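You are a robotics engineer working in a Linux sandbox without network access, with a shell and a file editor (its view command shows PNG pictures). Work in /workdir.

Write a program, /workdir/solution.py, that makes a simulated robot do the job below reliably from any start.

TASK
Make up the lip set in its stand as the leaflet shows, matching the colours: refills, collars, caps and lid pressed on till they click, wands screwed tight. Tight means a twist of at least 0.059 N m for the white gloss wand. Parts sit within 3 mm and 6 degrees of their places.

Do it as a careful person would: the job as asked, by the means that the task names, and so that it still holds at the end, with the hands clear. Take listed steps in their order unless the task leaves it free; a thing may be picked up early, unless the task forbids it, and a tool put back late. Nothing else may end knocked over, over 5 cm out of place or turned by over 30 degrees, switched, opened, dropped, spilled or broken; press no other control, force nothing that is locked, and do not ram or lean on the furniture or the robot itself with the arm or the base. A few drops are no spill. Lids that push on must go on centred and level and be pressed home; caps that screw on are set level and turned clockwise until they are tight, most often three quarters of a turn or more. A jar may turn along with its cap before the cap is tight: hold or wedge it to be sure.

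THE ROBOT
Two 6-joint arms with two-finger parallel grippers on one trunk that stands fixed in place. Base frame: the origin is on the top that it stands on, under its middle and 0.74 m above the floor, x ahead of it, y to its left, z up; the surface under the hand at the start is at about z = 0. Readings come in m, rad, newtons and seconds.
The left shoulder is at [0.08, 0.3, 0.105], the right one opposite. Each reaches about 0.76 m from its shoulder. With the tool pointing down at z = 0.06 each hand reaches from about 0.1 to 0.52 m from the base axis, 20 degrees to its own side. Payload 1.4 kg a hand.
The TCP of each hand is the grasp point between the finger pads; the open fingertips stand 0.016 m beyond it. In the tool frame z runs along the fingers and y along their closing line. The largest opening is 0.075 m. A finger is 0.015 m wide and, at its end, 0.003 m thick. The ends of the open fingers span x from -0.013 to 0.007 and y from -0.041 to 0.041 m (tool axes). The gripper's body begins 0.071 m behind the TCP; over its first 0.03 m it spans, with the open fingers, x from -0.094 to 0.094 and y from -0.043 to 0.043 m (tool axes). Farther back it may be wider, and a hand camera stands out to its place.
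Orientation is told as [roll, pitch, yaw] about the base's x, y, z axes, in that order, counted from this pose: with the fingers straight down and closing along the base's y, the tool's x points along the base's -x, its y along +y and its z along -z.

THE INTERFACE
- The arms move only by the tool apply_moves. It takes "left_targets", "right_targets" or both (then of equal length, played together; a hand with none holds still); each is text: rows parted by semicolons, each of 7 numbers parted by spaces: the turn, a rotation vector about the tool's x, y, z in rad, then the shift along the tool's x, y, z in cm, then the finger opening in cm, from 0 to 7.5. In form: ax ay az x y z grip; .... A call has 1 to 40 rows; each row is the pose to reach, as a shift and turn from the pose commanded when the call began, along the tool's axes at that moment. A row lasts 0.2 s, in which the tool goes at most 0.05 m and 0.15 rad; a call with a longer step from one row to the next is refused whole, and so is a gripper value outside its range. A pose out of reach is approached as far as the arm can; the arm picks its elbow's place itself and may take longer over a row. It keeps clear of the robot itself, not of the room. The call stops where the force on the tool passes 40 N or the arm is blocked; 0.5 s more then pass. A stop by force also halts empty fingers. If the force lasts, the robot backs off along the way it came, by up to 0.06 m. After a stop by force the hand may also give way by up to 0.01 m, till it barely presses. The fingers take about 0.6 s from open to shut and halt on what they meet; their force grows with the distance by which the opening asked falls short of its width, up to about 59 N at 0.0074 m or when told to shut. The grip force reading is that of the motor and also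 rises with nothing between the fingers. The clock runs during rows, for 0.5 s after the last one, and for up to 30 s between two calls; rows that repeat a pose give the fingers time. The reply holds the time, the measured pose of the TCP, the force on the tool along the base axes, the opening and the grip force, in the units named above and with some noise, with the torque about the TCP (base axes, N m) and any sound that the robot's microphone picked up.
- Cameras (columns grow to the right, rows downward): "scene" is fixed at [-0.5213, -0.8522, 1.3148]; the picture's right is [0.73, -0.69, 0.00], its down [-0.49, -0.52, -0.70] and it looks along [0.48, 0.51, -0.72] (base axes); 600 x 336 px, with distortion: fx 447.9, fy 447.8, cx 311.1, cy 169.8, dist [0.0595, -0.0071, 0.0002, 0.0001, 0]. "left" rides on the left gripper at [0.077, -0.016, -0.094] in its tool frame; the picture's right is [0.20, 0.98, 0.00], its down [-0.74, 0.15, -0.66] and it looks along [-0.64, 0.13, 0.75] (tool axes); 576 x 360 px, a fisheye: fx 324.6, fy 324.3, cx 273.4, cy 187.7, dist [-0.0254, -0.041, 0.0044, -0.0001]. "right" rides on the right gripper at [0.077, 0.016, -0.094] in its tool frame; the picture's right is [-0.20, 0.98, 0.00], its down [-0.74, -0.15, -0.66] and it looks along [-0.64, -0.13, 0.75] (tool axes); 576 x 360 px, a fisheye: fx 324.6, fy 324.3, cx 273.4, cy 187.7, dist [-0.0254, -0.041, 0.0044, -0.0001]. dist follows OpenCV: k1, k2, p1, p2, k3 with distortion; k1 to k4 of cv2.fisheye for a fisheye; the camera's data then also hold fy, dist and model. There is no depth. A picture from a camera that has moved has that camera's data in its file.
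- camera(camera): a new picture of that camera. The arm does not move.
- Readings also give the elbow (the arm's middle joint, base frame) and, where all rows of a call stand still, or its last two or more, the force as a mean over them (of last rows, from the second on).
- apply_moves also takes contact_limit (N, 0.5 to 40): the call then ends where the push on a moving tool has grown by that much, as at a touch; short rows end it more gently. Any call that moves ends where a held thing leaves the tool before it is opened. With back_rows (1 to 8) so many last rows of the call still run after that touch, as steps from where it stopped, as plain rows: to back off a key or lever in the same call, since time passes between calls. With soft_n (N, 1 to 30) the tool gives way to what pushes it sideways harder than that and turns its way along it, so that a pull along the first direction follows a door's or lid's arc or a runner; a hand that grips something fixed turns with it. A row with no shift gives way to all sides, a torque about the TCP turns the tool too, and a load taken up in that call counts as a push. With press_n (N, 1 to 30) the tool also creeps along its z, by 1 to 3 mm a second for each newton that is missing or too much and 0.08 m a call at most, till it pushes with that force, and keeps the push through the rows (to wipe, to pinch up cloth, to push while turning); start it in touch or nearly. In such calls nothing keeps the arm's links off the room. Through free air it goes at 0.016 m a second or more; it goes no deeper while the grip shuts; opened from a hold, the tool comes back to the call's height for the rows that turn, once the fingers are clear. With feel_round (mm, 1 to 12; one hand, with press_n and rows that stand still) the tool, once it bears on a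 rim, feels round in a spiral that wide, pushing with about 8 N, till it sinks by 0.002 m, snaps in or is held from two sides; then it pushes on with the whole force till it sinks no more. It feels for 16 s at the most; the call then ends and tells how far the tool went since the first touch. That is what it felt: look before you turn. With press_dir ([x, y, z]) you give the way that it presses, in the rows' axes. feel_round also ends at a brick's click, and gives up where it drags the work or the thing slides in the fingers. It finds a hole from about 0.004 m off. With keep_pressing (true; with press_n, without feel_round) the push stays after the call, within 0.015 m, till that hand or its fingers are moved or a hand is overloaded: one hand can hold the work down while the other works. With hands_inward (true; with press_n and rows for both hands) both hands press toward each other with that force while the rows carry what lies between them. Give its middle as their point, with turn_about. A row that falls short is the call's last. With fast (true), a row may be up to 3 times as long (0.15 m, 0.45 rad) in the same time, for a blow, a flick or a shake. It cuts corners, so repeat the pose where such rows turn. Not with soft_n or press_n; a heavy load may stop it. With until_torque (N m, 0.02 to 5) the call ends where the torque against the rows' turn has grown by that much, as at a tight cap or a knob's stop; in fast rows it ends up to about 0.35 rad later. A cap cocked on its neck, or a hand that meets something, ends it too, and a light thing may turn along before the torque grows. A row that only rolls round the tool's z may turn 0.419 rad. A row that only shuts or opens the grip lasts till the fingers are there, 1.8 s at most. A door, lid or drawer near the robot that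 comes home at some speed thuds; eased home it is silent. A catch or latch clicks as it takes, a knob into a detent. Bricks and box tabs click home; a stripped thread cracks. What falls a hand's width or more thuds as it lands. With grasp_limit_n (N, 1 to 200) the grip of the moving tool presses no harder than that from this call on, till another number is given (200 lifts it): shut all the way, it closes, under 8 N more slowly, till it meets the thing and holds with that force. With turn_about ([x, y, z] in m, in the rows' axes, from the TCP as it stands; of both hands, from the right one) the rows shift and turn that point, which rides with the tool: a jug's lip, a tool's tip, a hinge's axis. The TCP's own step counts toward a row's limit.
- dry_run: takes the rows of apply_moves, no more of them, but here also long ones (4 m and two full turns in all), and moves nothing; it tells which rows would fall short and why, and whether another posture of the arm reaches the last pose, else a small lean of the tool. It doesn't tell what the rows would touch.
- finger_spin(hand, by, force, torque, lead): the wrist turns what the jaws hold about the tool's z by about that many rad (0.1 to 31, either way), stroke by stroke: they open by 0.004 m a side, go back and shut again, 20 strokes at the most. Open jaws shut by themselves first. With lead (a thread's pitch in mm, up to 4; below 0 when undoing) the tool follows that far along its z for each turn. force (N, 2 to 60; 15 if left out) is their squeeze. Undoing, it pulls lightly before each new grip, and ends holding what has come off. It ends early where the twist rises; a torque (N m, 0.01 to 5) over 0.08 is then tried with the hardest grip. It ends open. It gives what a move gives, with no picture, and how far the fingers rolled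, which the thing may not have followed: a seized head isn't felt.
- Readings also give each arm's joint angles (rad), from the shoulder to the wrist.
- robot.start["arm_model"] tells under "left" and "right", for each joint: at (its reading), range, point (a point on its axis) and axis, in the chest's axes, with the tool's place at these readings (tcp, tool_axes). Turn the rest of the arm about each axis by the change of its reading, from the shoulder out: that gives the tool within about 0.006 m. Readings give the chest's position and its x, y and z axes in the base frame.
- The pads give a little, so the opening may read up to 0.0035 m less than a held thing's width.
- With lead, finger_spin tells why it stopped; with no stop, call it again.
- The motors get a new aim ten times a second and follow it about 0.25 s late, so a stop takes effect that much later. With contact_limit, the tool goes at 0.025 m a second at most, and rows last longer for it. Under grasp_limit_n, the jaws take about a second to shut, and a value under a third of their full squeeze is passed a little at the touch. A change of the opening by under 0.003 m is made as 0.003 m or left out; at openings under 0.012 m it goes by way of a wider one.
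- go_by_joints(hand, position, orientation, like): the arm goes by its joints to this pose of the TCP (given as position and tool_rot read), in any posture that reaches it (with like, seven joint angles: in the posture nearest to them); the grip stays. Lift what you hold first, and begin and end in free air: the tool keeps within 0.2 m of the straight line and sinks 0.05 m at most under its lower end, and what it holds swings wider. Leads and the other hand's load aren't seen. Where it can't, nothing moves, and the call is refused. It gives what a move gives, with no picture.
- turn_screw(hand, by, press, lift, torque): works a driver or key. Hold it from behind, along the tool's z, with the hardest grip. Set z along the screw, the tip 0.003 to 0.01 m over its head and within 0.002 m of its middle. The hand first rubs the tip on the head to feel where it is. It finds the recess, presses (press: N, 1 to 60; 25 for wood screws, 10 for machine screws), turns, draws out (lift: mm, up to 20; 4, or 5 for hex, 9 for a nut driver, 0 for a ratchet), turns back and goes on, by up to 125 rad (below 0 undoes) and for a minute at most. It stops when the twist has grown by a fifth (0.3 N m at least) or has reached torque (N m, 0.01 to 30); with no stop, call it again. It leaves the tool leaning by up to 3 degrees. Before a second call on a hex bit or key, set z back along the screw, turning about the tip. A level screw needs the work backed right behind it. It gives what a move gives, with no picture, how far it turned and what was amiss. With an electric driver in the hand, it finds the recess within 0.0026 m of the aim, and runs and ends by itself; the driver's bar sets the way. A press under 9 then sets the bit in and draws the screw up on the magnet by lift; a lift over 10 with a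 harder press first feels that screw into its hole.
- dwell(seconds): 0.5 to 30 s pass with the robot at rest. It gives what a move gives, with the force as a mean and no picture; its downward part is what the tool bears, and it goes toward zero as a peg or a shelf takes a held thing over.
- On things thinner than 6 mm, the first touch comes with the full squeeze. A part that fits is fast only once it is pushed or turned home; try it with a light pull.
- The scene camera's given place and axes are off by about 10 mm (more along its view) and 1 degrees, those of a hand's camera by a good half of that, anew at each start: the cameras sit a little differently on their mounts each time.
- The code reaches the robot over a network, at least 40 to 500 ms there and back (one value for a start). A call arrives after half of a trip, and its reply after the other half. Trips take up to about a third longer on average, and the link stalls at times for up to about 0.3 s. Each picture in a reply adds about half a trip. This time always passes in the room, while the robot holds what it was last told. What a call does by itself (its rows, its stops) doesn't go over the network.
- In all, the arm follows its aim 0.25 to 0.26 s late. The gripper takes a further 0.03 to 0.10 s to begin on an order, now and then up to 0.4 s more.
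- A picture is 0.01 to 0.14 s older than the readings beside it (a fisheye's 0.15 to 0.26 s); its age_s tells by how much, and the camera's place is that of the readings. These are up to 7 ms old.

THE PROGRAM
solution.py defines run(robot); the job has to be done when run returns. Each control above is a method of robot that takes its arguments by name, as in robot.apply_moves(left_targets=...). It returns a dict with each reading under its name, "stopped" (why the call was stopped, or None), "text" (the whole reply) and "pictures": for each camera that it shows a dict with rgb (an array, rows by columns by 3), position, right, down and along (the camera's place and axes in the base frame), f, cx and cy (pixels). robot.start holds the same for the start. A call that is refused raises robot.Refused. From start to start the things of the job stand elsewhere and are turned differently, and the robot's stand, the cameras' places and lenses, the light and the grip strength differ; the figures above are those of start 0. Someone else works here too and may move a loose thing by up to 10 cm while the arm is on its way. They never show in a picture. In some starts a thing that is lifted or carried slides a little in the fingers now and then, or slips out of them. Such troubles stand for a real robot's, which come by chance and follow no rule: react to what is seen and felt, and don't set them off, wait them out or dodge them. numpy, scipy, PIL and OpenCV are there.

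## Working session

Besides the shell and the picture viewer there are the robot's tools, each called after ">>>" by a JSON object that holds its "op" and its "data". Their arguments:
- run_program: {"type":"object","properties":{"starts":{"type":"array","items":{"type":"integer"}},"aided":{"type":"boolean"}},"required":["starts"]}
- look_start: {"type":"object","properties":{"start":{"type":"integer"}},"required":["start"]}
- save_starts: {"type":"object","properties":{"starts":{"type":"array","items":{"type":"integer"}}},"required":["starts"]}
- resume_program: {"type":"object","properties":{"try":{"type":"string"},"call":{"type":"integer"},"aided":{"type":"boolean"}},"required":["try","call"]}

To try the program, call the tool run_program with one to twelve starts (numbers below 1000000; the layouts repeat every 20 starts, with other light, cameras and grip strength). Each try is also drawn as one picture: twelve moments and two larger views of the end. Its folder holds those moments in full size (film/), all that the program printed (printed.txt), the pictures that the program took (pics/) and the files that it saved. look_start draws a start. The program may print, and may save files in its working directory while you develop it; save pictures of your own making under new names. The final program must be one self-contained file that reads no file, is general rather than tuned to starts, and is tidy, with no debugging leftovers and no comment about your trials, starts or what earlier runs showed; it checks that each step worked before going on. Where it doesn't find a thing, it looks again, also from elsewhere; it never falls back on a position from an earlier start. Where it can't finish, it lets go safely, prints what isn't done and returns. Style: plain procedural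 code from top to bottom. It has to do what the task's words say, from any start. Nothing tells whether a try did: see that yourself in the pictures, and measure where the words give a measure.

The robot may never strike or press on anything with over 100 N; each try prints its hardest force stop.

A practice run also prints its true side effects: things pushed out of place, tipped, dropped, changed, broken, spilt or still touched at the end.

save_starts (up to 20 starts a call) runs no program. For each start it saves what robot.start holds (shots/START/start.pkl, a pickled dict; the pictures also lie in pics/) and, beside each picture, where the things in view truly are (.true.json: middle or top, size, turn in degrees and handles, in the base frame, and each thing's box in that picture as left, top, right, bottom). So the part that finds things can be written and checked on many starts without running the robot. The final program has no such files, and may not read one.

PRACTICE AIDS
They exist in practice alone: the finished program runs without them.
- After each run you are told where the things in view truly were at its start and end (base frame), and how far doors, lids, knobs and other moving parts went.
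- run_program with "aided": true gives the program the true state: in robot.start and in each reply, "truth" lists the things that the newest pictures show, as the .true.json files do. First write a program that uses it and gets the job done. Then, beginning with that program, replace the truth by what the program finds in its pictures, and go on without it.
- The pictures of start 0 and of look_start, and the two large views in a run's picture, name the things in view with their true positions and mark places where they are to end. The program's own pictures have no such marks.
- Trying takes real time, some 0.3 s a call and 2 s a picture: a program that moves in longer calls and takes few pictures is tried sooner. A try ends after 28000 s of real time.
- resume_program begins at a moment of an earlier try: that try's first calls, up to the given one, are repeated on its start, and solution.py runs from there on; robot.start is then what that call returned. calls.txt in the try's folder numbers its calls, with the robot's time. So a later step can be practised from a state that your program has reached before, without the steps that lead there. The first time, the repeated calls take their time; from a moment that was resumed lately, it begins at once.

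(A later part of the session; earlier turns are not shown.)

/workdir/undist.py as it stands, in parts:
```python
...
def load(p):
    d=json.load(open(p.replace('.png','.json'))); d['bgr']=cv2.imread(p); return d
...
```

View /workdir/v/003_left.png

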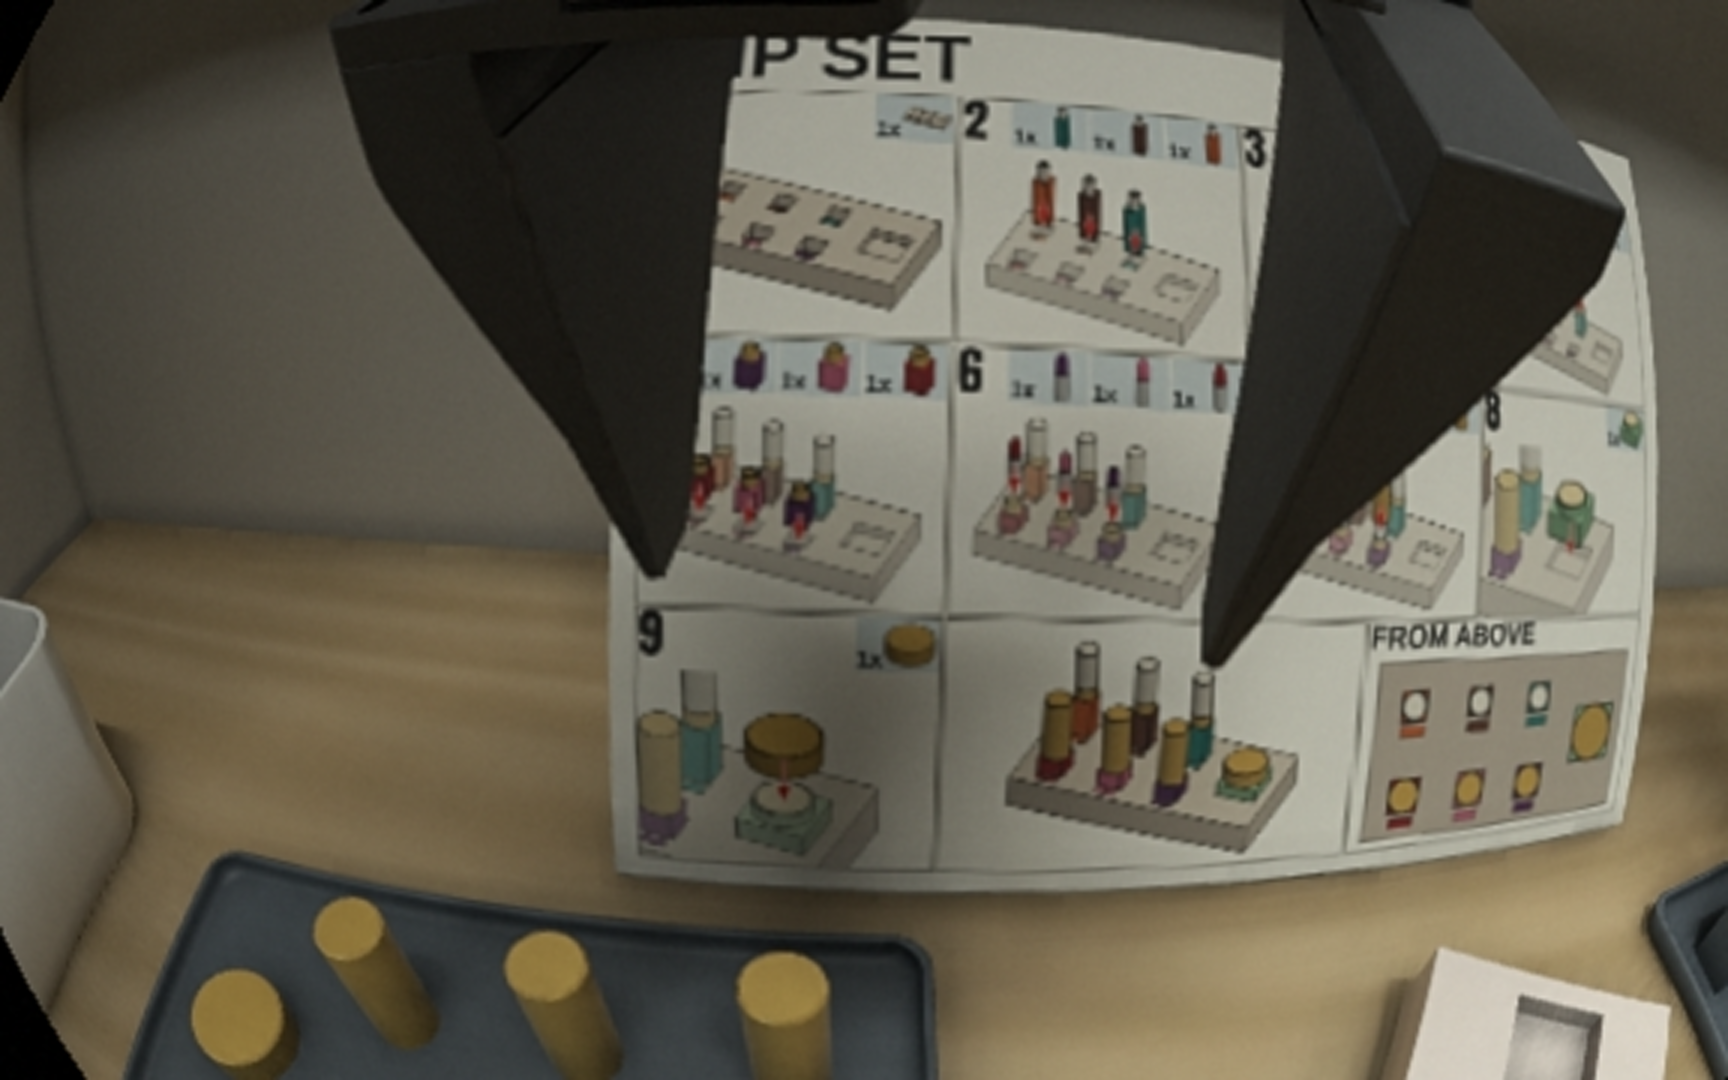

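View /workdir/v/009_left.png

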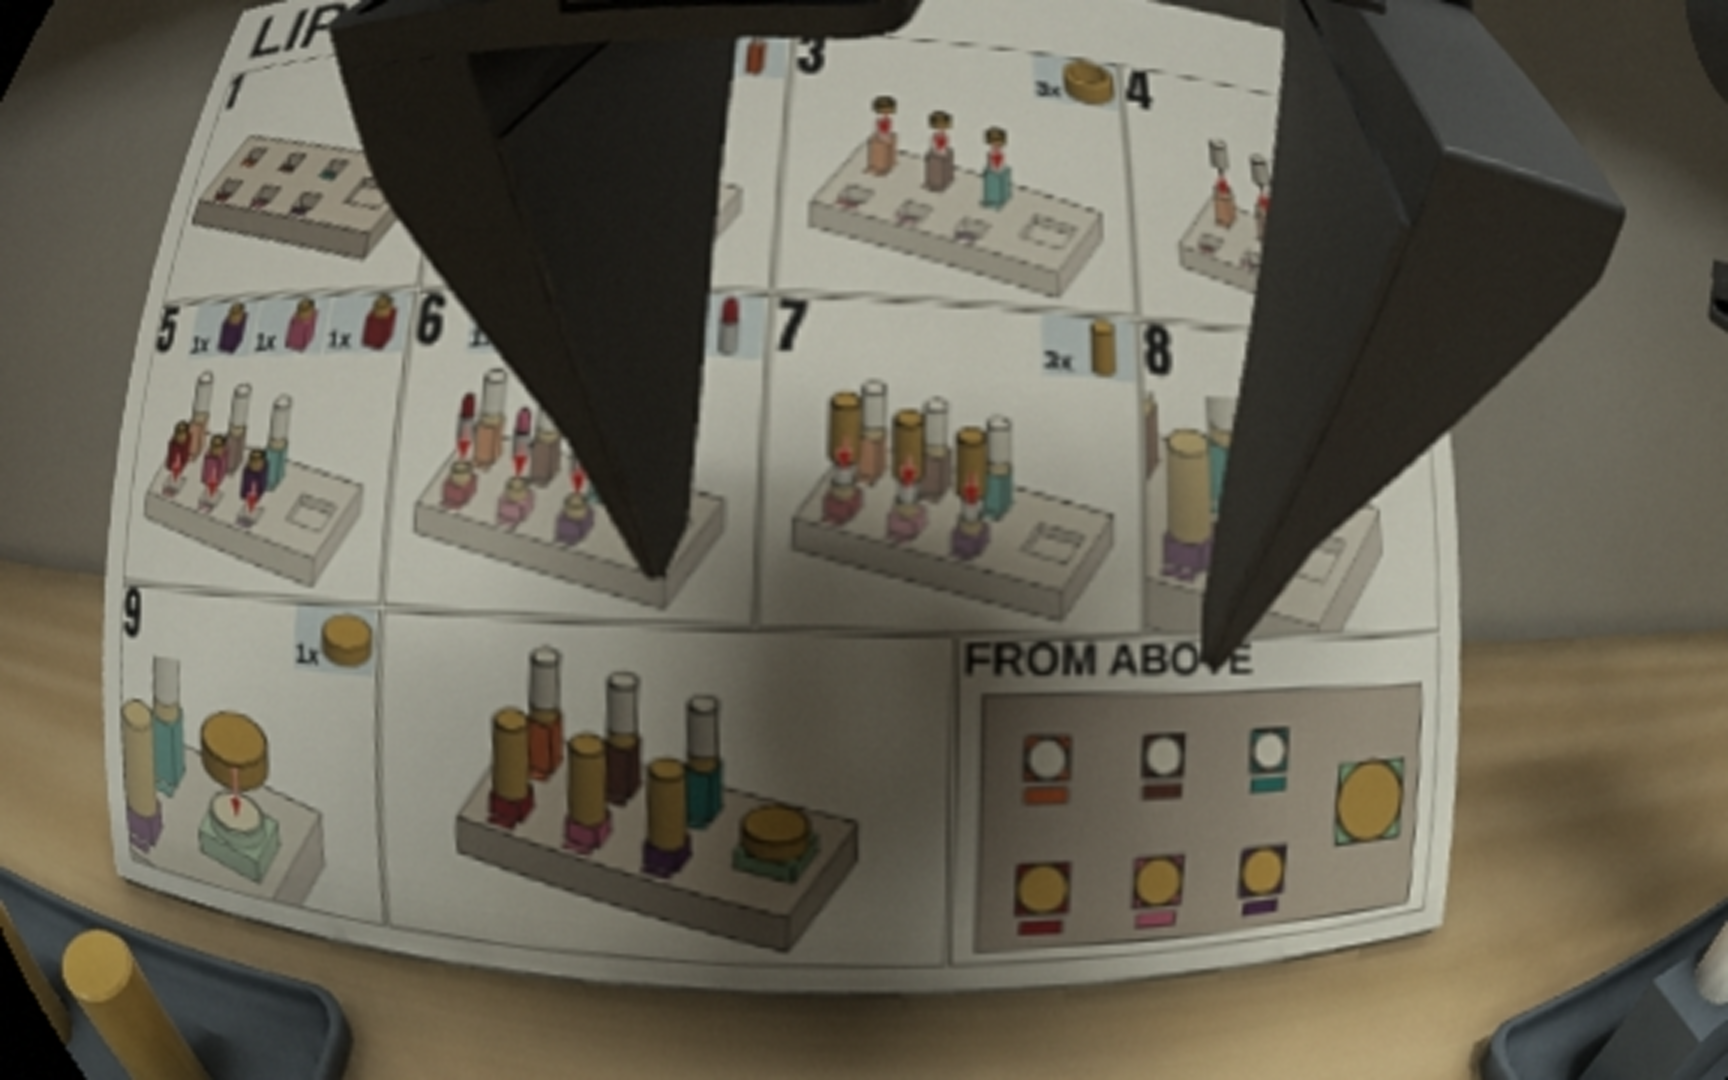

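```bash
cd /workdir; cat > kin0.py <<'E'
import numpy as np, pickle, re, ast
from scipy.spatial.transform import Rotation as Rot
R0=np.diag([-1.,1,-1])
def rpy(r): return Rot.from_euler('xyz',r).as_matrix()@R0
def fk(m,q):
    R=np.eye(3); t=np.zeros(3)
    for j in range(7):
        a=np.array(m['axis'][j]); 
        if not a.any(): continue
        a=a/np.linalg.norm(a); p=np.array(m['point'][j]); Rj=Rot.from_rotvec(a*(q[j]-m['at'][j])).as_matrix()
        t=t+R@(p-Rj@p); R=R@Rj
    return R@np.array(m['tcp'])+t+[0,0,0.105], R@np.array(m['tool_axes']).T
if __name__=='__main__':
    np.set_printoptions(precision=4,suppress=True,linewidth=150)
    for s in [0,7,15]:
      M=pickle.load(open(f'shots/{s}/start.pkl','rb'))['arm_model']
      for h in ['left','right']:
        m=M[h]
        # geometry at the zero-like pose
        q0=[0,0,0,np.pi/2,np.pi/2,np.pi/2,0]
        R=np.eye(3); t=np.zeros(3)
        print(s,h)
        for j in range(7):
            a=np.array(m['axis'][j])
            if not a.any(): continue
            a=a/np.linalg.norm(a); p=np.array(m['point'][j]); Rj=Rot.from_rotvec(a*(q0[j]-m['at'][j])).as_matrix()
            print('  ',j,R@p+t+[0,0,.105],R@a)
            t=t+R@(p-Rj@p); R=R@Rj
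        p,R=fk(m,q0); print('   tcp',p,Rot.from_matrix(R@R0).as_rotvec())
    M=pickle.load(open('shots/0/start.pkl','rb'))['arm_model']
    txt=open('runs/003_start0/printed.txt').read()
    for h in ['left','right']:
        P=[ast.literal_eval(x) for x in re.findall(h+r'_position: (.*)',txt)]
        O=[ast.literal_eval(x) for x in re.findall(h+r'_tool_rot: (.*)',txt)]
        Q=[ast.literal_eval(x) for x in re.findall(h+r'_joint angles: (.*)',txt)]
        for p,o,q in zip(P,O,Q):
            pp,R=fk(M[h],q); print(h,(pp-p)*1000,Rot.from_matrix(R@rpy(o).T).as_rotvec())
E
python3 kin0.py
```

```text
0 left
   0 [0.06   0.3    0.0641] [ 0.  0. -1.]
   1 [0.08  0.3   0.105] [0. 1. 0.]
   3 [0.08   0.3    0.3691] [0. 1. 0.]
   4 [0.325  0.3    0.4291] [0. 1. 0.]
   5 [0.3644 0.3    0.355 ] [ 1.     -0.     -0.0001]
   6 [0.3249 0.3    0.3198] [0.0002 0.     1.    ]
   tcp [0.281  0.3    0.1887] [0.     0.0002 0.0001]
0 right
   0 [ 0.06   -0.3     0.0641] [0. 0. 1.]
   1 [ 0.08   -0.2999  0.105 ] [0.0001 1.     0.    ]
   3 [ 0.08  -0.3    0.369] [0.0001 1.     0.    ]
   4 [ 0.325  -0.3     0.4291] [ 0.0001  1.     -0.    ]
   5 [ 0.3645 -0.3001  0.3551] [-1.      0.0001  0.    ]
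   6 [ 0.325  -0.3001  0.3197] [ 0. -0. -1.]
   tcp [ 0.281  -0.3     0.1887] [-0.     -0.     -0.0002]
7 left
   0 [0.06   0.3    0.0641] [ 0.  0. -1.]
   1 [0.08  0.3   0.105] [-0.0001  1.      0.    ]
   3 [0.08  0.3   0.369] [-0.0001  1.      0.    ]
   4 [0.325 0.3   0.429] [-0.0001  1.      0.    ]
   5 [0.3645 0.3    0.355 ] [1.     0.0001 0.0001]
   6 [0.325  0.3    0.3197] [-0.0001 -0.      1.    ]
   tcp [0.281  0.3    0.1888] [ 0.     -0.0001  0.    ]
7 right
   0 [ 0.06   -0.3     0.0641] [0. 0. 1.]
   1 [ 0.08  -0.3    0.105] [-0.  1.  0.]
   3 [ 0.08  -0.3    0.369] [-0.  1. -0.]
   4 [ 0.325 -0.3    0.429] [-0.  1.  0.]
   5 [ 0.3645 -0.3     0.3551] [-1.  0.  0.]
   6 [ 0.325  -0.3     0.3197] [-0.     -0.0001 -1.    ]
   tcp [ 0.281  -0.3     0.1888] [-0.0001  0.     -0.    ]
15 left
   0 [0.06   0.3    0.0641] [ 0.  0. -1.]
   1 [0.08  0.3   0.105] [-0.  1.  0.]
   3 [0.08  0.3   0.369] [-0.  1.  0.]
   4 [0.325  0.3    0.4291] [-0.  1.  0.]
   5 [0.3645 0.3    0.355 ] [ 1.      0.     -0.0001]
   6 [0.325  0.3    0.3198] [ 0.0001 -0.      1.    ]
   tcp [0.281  0.3    0.1887] [0.0001 0.0001 0.    ]
15 right
   0 [ 0.06   -0.3     0.0641] [0. 0. 1.]
   1 [ 0.08  -0.3    0.105] [-0.0001  1.      0.    ]
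   3 [ 0.08  -0.3    0.369] [-0.0001  1.      0.    ]
   4 [ 0.3249 -0.3     0.4291] [-0.0001  1.     -0.    ]
   5 [ 0.3644 -0.3     0.355 ] [-1.     -0.0001  0.    ]
   6 [ 0.3249 -0.3     0.3197] [-0. -0. -1.]
   tcp [ 0.281  -0.3     0.1887] [-0.     -0.      0.0001]
left [-0.3802  0.1727  0.2408] [-0.0007  0.0008  0.0001]
left [0.1602 0.1764 0.3905] [-0.0013 -0.001  -0.001 ]
left [ 0.0296 -0.0125 -0.2357] [-0.0004 -0.0004  0.0004]
left [-0.1014  0.229  -0.3886] [ 0.0006  0.0005 -0.0013]
left [-0.236   0.0747 -0.1793] [0.     0.0021 0.002 ]
left [-0.1739  0.1639 -0.1693] [-0.0011  0.0012  0.0001]
right [0.1288 0.1073 0.3439] [-0.     -0.0004 -0.0002]
right [ 0.1582 -0.3925  0.1397] [-0.0001 -0.0004 -0.0002]
right [0.0448 0.1872 0.1397] [-0.0001 -0.0004 -0.0002]
right [-0.0418 -0.3925  0.1397] [-0.0001 -0.0004 -0.0002]
right [-0.0626  0.0895  0.3444] [-0.0001 -0.0014 -0.0002]
right [ 0.1233 -0.1471  0.0608] [-0.0006 -0.0005 -0.0002]
```

View /workdir/v/015_left.png

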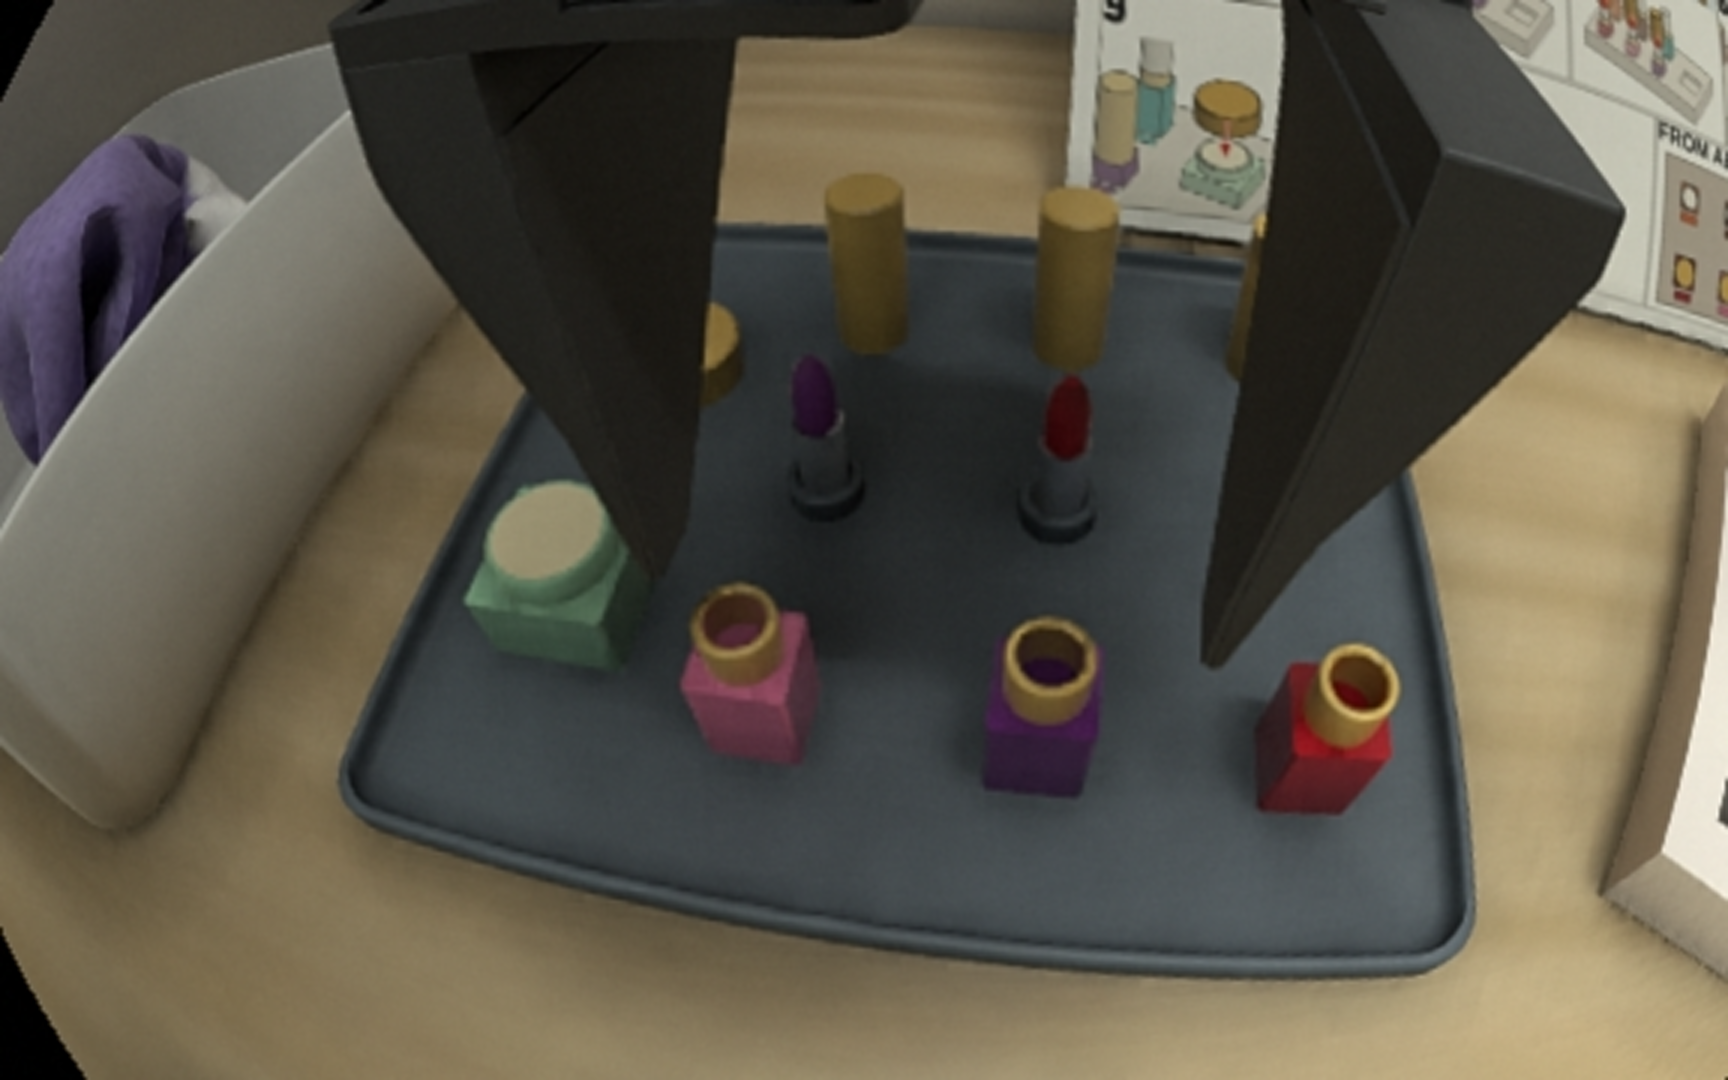

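```bash
cd /workdir; cat > kin.py <<'E'
import numpy as np
from scipy.spatial.transform import Rotation as Rot
DOWN=np.diag([-1.,1,-1])
SIDE={'left':1,'right':-1}
def rx(a): c,s=np.cos(a),np.sin(a); return np.array([[1,0,0],[0,c,-s],[0,s,c]])
def ry(a): c,s=np.cos(a),np.sin(a); return np.array([[c,0,s],[0,1,0],[-s,0,c]])
def rz(a): c,s=np.cos(a),np.sin(a); return np.array([[c,-s,0],[s,c,0],[0,0,1]])
def pose(R,p):
    T=np.eye(4); T[:3,:3]=R; T[:3,3]=p; return T
def rpy(r): return rz(r[2])@ry(r[1])@rx(r[0])@DOWN
def to_rpy(R): return Rot.from_matrix(R@DOWN).as_euler('xyz')
FORE=np.hypot(.245,.06); FA=np.arctan2(.06,.245)
# q: yaw, shoulder, elbow, wrist pitch, wrist side, roll ; all zero at the reference pose, right-handed about z,y,y,y,x,z
LO=np.array([-2.58,-1.53,0.035-np.pi/2,-1.536-np.pi/2,-1.535,-2.059]); HI=np.array([2.58,2.05,3.054-np.pi/2,1.536-np.pi/2,1.535,2.059])
def q_of(hand,j):
    s=SIDE[hand]
    return np.array([-s*j[0],j[1],j[3]-np.pi/2,j[4]-np.pi/2,s*(j[5]-np.pi/2),s*j[6]])
def fk(hand,q):
    R=rz(q[0]); p=np.array([.06,.3*SIDE[hand],.105])+R@[.02,0,0]
    R=R@ry(q[1]); p=p+R@[0,0,.264]
    R=R@ry(q[2]); p=p+R@[.245,0,.06]
    R=R@ry(q[3]); p=p+R@[0,0,-.074]
    R=R@rx(q[4])@rz(q[5]); p=p+R@[-.044,0,-.1663]
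    return pose(R@DOWN,p)
def ik(hand,T):
    R=T[:3,:3]@DOWN; w=T[:3,3]-R@[-.044,0,-.1663]-[.06,.3*SIDE[hand],.105]
    q0=np.arctan2(w[1],w[0]); M=rz(-q0)@R
    ph=np.arctan2(M[0,2],M[2,2]); q4=-np.arcsin(M[1,2]); q5=np.arctan2(M[1,0],M[1,1])
    u=np.hypot(w[0],w[1])-.02+.074*np.sin(ph); v=w[2]+.074*np.cos(ph); d=np.hypot(u,v)
    c=(.264**2+d*d-FORE**2)/(2*.264*d)
    if abs(c)>1: return None
    q1=np.pi/2-np.arctan2(v,u)-np.arccos(c)
    el=np.arctan2(v-.264*np.cos(q1),u-.264*np.sin(q1)); q2=FA-el-q1
    return np.array([q0,q1,q2,ph-q1-q2,q4,q5])
def tool(p,yaw,tilt): return pose(rz(yaw)@ry(-tilt)@DOWN,p)
def ok(q,m=0.04): return q is not None and (q>LO+m).all() and (q<HI-m).all() and q[2]>-1.1
E
python3 - <<'E'
from kin import *
np.set_printoptions(precision=3,suppress=True,linewidth=150)
T=pose(rpy([0.007,-0.463,-0.131]),[0.4188,0.0848,0.1747]); print(ik('left',T),q_of('left',[0.579, 0.353, 0.0, 1.227, 1.141, 1.772, 0.407])); print(fk('left',ik('left',T))-T)
print('min tilt (deg) by r and z, for yaw off radial')
for yaw in [0,45,70,90,110]:
  print('yaw',yaw)
  for z in [.03,.06,.09,.11,.14,.17]:
    row=[]
    for r in [.25,.3,.35,.38,.41,.44,.47,.5,.53,.56]:
        t=next((t for t in range(0,70) if ok(ik('left',tool([.06+r,.3,z],np.radians(yaw),np.radians(t))))),-1)
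        row.append(t)
    print(z,row)
import json
for i in range(20):
    d=json.load(open(f'/workdir/shots/{i}/pics/000_scene.true.json'))
    t=d['things'][0]; c=np.array(t['centre']); R=rz(np.radians(t['yaw']))
    tub=[c+R@[x,.025,0] for x in(-.08,-.03,.02)]; cas=[c+R@[x,-.025,0] for x in(-.08,-.03,.02)]+[c+R@[.075,0,0]]
    rr=lambda P,s:np.array([np.hypot(p[0]-.06,p[1]-.3*s) for p in P])
    print(i,t['yaw'],'tubes from R',rr(tub,-1),'from L',rr(tub,1),'cases from L',rr(cas,1),'from R',rr(cas,-1))
E
```

```text
[-0.579  0.354 -0.346 -0.428  0.201  0.407] [-0.579  0.353 -0.344 -0.43   0.201  0.407]
[[ 0.  0. -0. -0.]
 [ 0.  0.  0.  0.]
 [ 0.  0. -0. -0.]
 [ 0.  0.  0.  0.]]
min tilt (deg) by r and z, for yaw off radial
yaw 0
0.03 [0, 0, 0, 0, 0, 0, 3, 10, 17, 24]
0.06 [0, 0, 0, 0, 0, 1, 6, 13, 19, 26]
0.09 [0, 0, 0, 0, 0, 4, 9, 16, 22, 29]
0.11 [0, 0, 0, 0, 3, 7, 12, 18, 25, 31]
0.14 [0, 0, 1, 4, 7, 11, 16, 22, 28, 34]
0.17 [1, 3, 6, 9, 12, 16, 20, 26, 32, 38]
yaw 45
0.03 [0, 0, 0, 0, 0, 0, 1, 10, 19, 29]
0.06 [0, 0, 0, 0, 0, 0, 5, 13, 23, 33]
0.09 [0, 0, 0, 0, 0, 3, 10, 18, 27, 36]
0.11 [0, 0, 0, 0, 1, 7, 13, 21, 30, 39]
0.14 [0, 0, 0, 3, 8, 13, 19, 27, 35, 44]
0.17 [1, 3, 7, 11, 15, 20, 25, 33, 41, 49]
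yaw 70
0.03 [0, 0, 0, 0, 0, 0, 0, 8, 30, 56]
0.06 [0, 0, 0, 0, 0, 0, 2, 17, 39, 64]
0.09 [0, 0, 0, 0, 0, 0, 13, 28, 49, -1]
0.11 [0, 0, 0, 0, 0, 8, 21, 36, 56, -1]
0.14 [0, 0, 0, 2, 11, 22, 35, 49, 66, -1]
0.17 [0, 3, 12, 20, 29, 39, 50, 62, -1, -1]
yaw 90
0.03 [0, 0, 0, 0, 0, 0, 0, 0, -1, -1]
0.06 [0, 0, 0, 0, 0, 0, 0, -1, -1, -1]
0.09 [0, 0, 0, 0, 0, 0, -1, -1, -1, -1]
0.11 [0, 0, 0, 0, 0, -1, -1, -1, -1, -1]
0.14 [0, 0, 0, 0, -1, -1, -1, -1, -1, -1]
0.17 [-1, -1, -1, -1, -1, -1, -1, -1, -1, -1]
yaw 110
0.03 [0, 0, 0, 0, 0, 0, 0, 0, -1, -1]
0.06 [0, 0, 0, 0, 0, 0, 0, -1, -1, -1]
0.09 [0, 0, 0, 0, 0, 0, 0, -1, -1, -1]
0.11 [0, 0, 0, 0, 0, 0, -1, -1, -1, -1]
0.14 [0, 0, 0, 0, -1, -1, -1, -1, -1, -1]
0.17 [-1, -1, -1, -1, -1, -1, -1, -1, -1, -1]
0 -30.0 tubes from R [0.367 0.372 0.384] from L [0.35  0.396 0.443] cases from L [0.375 0.418 0.462 0.503] from R [0.317 0.323 0.337 0.381]
1 86.0 tubes from R [0.317 0.341 0.37 ] from L [0.571 0.531 0.493] cases from L [0.601 0.563 0.528 0.472] from R [0.363 0.384 0.41  0.425]
2 -9.0 tubes from R [0.39  0.414 0.443] from L [0.358 0.396 0.437] cases from L [0.393 0.428 0.466 0.496] from R [0.346 0.373 0.404 0.46 ]
3 -10.0 tubes from R [0.402 0.419 0.44 ] from L [0.295 0.333 0.373] cases from L [0.331 0.365 0.403 0.433] from R [0.354 0.373 0.397 0.448]
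4 -94.0 tubes from R [0.381 0.35  0.323] from L [0.471 0.509 0.548] cases from L [0.438 0.478 0.52  0.58 ] from R [0.346 0.311 0.28  0.277]
5 163.0 tubes from R [0.378 0.339 0.302] from L [0.601 0.561 0.523] cases from L [0.572 0.531 0.491 0.466] from R [0.409 0.373 0.34  0.288]
6 -3.0 tubes from R [0.301 0.34  0.382] from L [0.474 0.503 0.535] cases from L [0.517 0.544 0.573 0.591] from R [0.271 0.314 0.358 0.419]
7 158.0 tubes from R [0.387 0.347 0.311] from L [0.633 0.591 0.55 ] cases from L [0.608 0.564 0.522 0.491] from R [0.418 0.382 0.349 0.297]
8 178.0 tubes from R [0.336 0.292 0.249] from L [0.561 0.533 0.509] cases from L [0.521 0.491 0.465 0.464] from R [0.36  0.319 0.281 0.225]
9 7.0 tubes from R [0.301 0.342 0.385] from L [0.441 0.462 0.488] cases from L [0.488 0.507 0.53  0.539] from R [0.273 0.317 0.363 0.424]
10 -173.0 tubes from R [0.409 0.373 0.341] from L [0.397 0.37  0.349] cases from L [0.358 0.328 0.303 0.307] from R [0.444 0.411 0.382 0.333]
11 178.0 tubes from R [0.426 0.393 0.363] from L [0.437 0.402 0.37 ] cases from L [0.405 0.366 0.331 0.318] from R [0.463 0.432 0.405 0.358]
12 148.0 tubes from R [0.386 0.366 0.352] from L [0.522 0.474 0.428] cases from L [0.508 0.459 0.411 0.368] from R [0.431 0.413 0.401 0.369]
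13 161.0 tubes from R [0.37  0.356 0.348] from L [0.395 0.355 0.317] cases from L [0.369 0.326 0.285 0.261] from R [0.418 0.405 0.397 0.372]
14 11.0 tubes from R [0.179 0.221 0.266] from L [0.484 0.49  0.501] cases from L [0.534 0.539 0.549 0.541] from R [0.155 0.202 0.251 0.31 ]
15 -102.0 tubes from R [0.533 0.495 0.46 ] from L [0.496 0.516 0.54 ] cases from L [0.45  0.472 0.498 0.55 ] from R [0.502 0.462 0.424 0.405]
16 -81.0 tubes from R [0.514 0.477 0.443] from L [0.313 0.347 0.385] cases from L [0.276 0.315 0.356 0.416] from R [0.483 0.444 0.407 0.389]
17 45.0 tubes from R [0.295 0.345 0.395] from L [0.445 0.433 0.427] cases from L [0.493 0.483 0.477 0.452] from R [0.299 0.349 0.398 0.451]
18 76.0 tubes from R [0.305 0.349 0.395] from L [0.433 0.397 0.366] cases from L [0.468 0.436 0.407 0.358] from R [0.332 0.373 0.416 0.455]
19 -56.0 tubes from R [0.389 0.371 0.36 ] from L [0.339 0.389 0.439] cases from L [0.34  0.389 0.439 0.493] from R [0.344 0.324 0.31  0.33 ]
```

```bash
cd /workdir; cat > exlib.py <<'E'
import pickle
LOG=[]; CMD={}; GRIP={'left':7.5,'right':7.5}; LAST={}
def meas(r,h): return pose(rpy(r[h+'_tool_rot']),r[h+'_position'])
def log(kind,h,r,**k):
    d={a:b for a,b in r.items() if a not in('pictures',)}
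    d.update(kind=kind,hand=h,cmd=None if h not in CMD else CMD[h].copy(),**k)
    if 'time_s' in r: LAST['r']=r
    LOG.append(d); return r
def save():
    pickle.dump(LOG,open('log.pkl','wb'))
def goj(robot,h,T):
    r=robot.go_by_joints(hand=h,position=[float(x) for x in T[:3,3]],orientation=[float(x) for x in to_rpy(T[:3,:3])]); CMD[h]=T.copy(); return log('goj',h,r)
def rows(h,Ts,g):
    A=np.linalg.inv(CMD[h]); out=[]
    for T in Ts:
        D=A@T; out.append(' '.join('%.5f'%x for x in [*Rot.from_matrix(D[:3,:3]).as_rotvec(),*(D[:3,3]*100),g]))
    return ';'.join(out)
def line(A,B,step=.04,ang=.12):
    w=Rot.from_matrix(B[:3,:3]@A[:3,:3].T).as_rotvec(); d=B[:3,3]-A[:3,3]
    n=max(1,int(np.ceil(max(np.linalg.norm(d)/step,np.linalg.norm(w)/ang))))
    return [pose(Rot.from_rotvec(w*i/n).as_matrix()@A[:3,:3],A[:3,3]+d*i/n) for i in range(1,n+1)]
def play(robot,h,Ts,g=None,tag='',**k):
    if g is not None: GRIP[h]=g
    r=robot.apply_moves(**{h+'_targets':rows(h,Ts,GRIP[h])},**k); CMD[h]=Ts[-1].copy(); return log('mv',h,r,tag=tag,path=Ts)
def mv(robot,h,T,g=None,step=.04,hold=0,tag='',**k):
    return play(robot,h,line(CMD[h],T,step)+[T]*hold,g,tag,**k)
def pic(robot,h,tag=''):
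    r=robot.camera(camera=h); log('pic',h,r,pic=r['pictures'][h],tag=tag,reading={a:b for a,b in LAST['r'].items() if a!='pictures'}); return r['pictures'][h]
def shift(T,d): T=T.copy(); T[:3,3]+=d; return T
E
cat > e1.py <<'E'
def run(robot):
  try:
    for h,s in [('left',1),('right',-1)]:
        A=tool([.36,.25*s,.14],-.1*s,.15)
        goj(robot,h,A)
        log('dw',h,robot.dwell(seconds=1)); log('dw',h,robot.dwell(seconds=3))
        qa=ik(h,A)
        for j in range(6):
            for d in [.01,.02,.03,.04,.06,.08,.1,.09,.08,.07,.06,.05,.04,.03,.02,0,-.03,0]:
                q=qa.copy(); q[j]+=d*(-1 if j in(1,2) else 1)*(.6 if j<3 else 1.2)*(-1 if j==3 else 1)
                mv(robot,h,fk(h,q),tag='j%d'%j)
  finally: save()
E
cat kin.py exlib.py e1.py > solution.py
```

```text
(no output)
```

>>> {"op": "run_program", "data": {"starts": [0]}}

```text
start 0: the program ran to its end; ended at 225 s after 222 calls; force stops 0; side effects: none; picture: runs/004_start0/film.png
truly, at the start (base frame, m): stone lip set stand middle [0.313, -0.052, 0.015], turned -30.0 degrees; red lipstick case middle [0.275, 0.141, 0.026], turned 92.0 degrees; pink lipstick case middle [0.271, 0.265, 0.026], turned 92.0 degrees; purple lipstick case middle [0.273, 0.203, 0.026], turned 92.0 degrees; orange gloss tube middle [0.334, -0.303, 0.044], turned 95.0 degrees; brown gloss tube middle [0.339, -0.365, 0.044], turned 95.0 degrees; teal gloss tube middle [0.328, -0.241, 0.044], turned 95.0 degrees; green balm pot middle [0.294, 0.322, 0.02], turned 92.0 degrees; red lipstick refill middle [0.343, 0.205, 0.029], turned 92.0 degrees; gold lipstick cap middle [0.411, 0.269, 0.032], turned 92.0 degrees; pink lipstick refill middle [0.345, 0.143, 0.029], turned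 92.0 degrees; gold lipstick cap middle [0.413, 0.207, 0.032], turned 92.0 degrees; purple lipstick refill middle [0.341, 0.267, 0.029], turned 92.0 degrees; gold lipstick cap middle [0.415, 0.145, 0.032], turned 92.0 degrees; gold gloss collar middle [0.259, -0.247, 0.01], turned 95.0 degrees; white gloss wand middle [0.4, -0.235, 0.05], turned 95.0 degrees
truly, at the end (base frame, m): stone lip set stand middle [0.313, -0.052, 0.015], turned -30.0 degrees; red lipstick case middle [0.275, 0.141, 0.026], turned 92.0 degrees; pink lipstick case middle [0.271, 0.265, 0.026], turned 92.0 degrees; purple lipstick case middle [0.273, 0.203, 0.026], turned 92.0 degrees; orange gloss tube middle [0.334, -0.303, 0.044], turned 95.0 degrees; brown gloss tube middle [0.339, -0.365, 0.044], turned 95.0 degrees; teal gloss tube middle [0.328, -0.241, 0.044], turned 95.0 degrees; green balm pot middle [0.294, 0.322, 0.02], turned 92.0 degrees; red lipstick refill middle [0.343, 0.205, 0.029], turned 92.0 degrees; gold lipstick cap middle [0.411, 0.269, 0.032], turned 92.0 degrees; pink lipstick refill middle [0.345, 0.143, 0.029], turned 92.0 degrees; gold lipstick cap middle [0.413, 0.207, 0.032], turned 92.0 degrees; purple lipstick refill middle [0.341, 0.267, 0.029], turned 92.0 degrees; gold lipstick cap middle [0.415, 0.145, 0.032], turned 92.0 degrees; gold gloss collar middle [0.259, -0.247, 0.01], turned 95.0 degrees; white gloss wand middle [0.4, -0.235, 0.05], turned 95.0 degrees
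```

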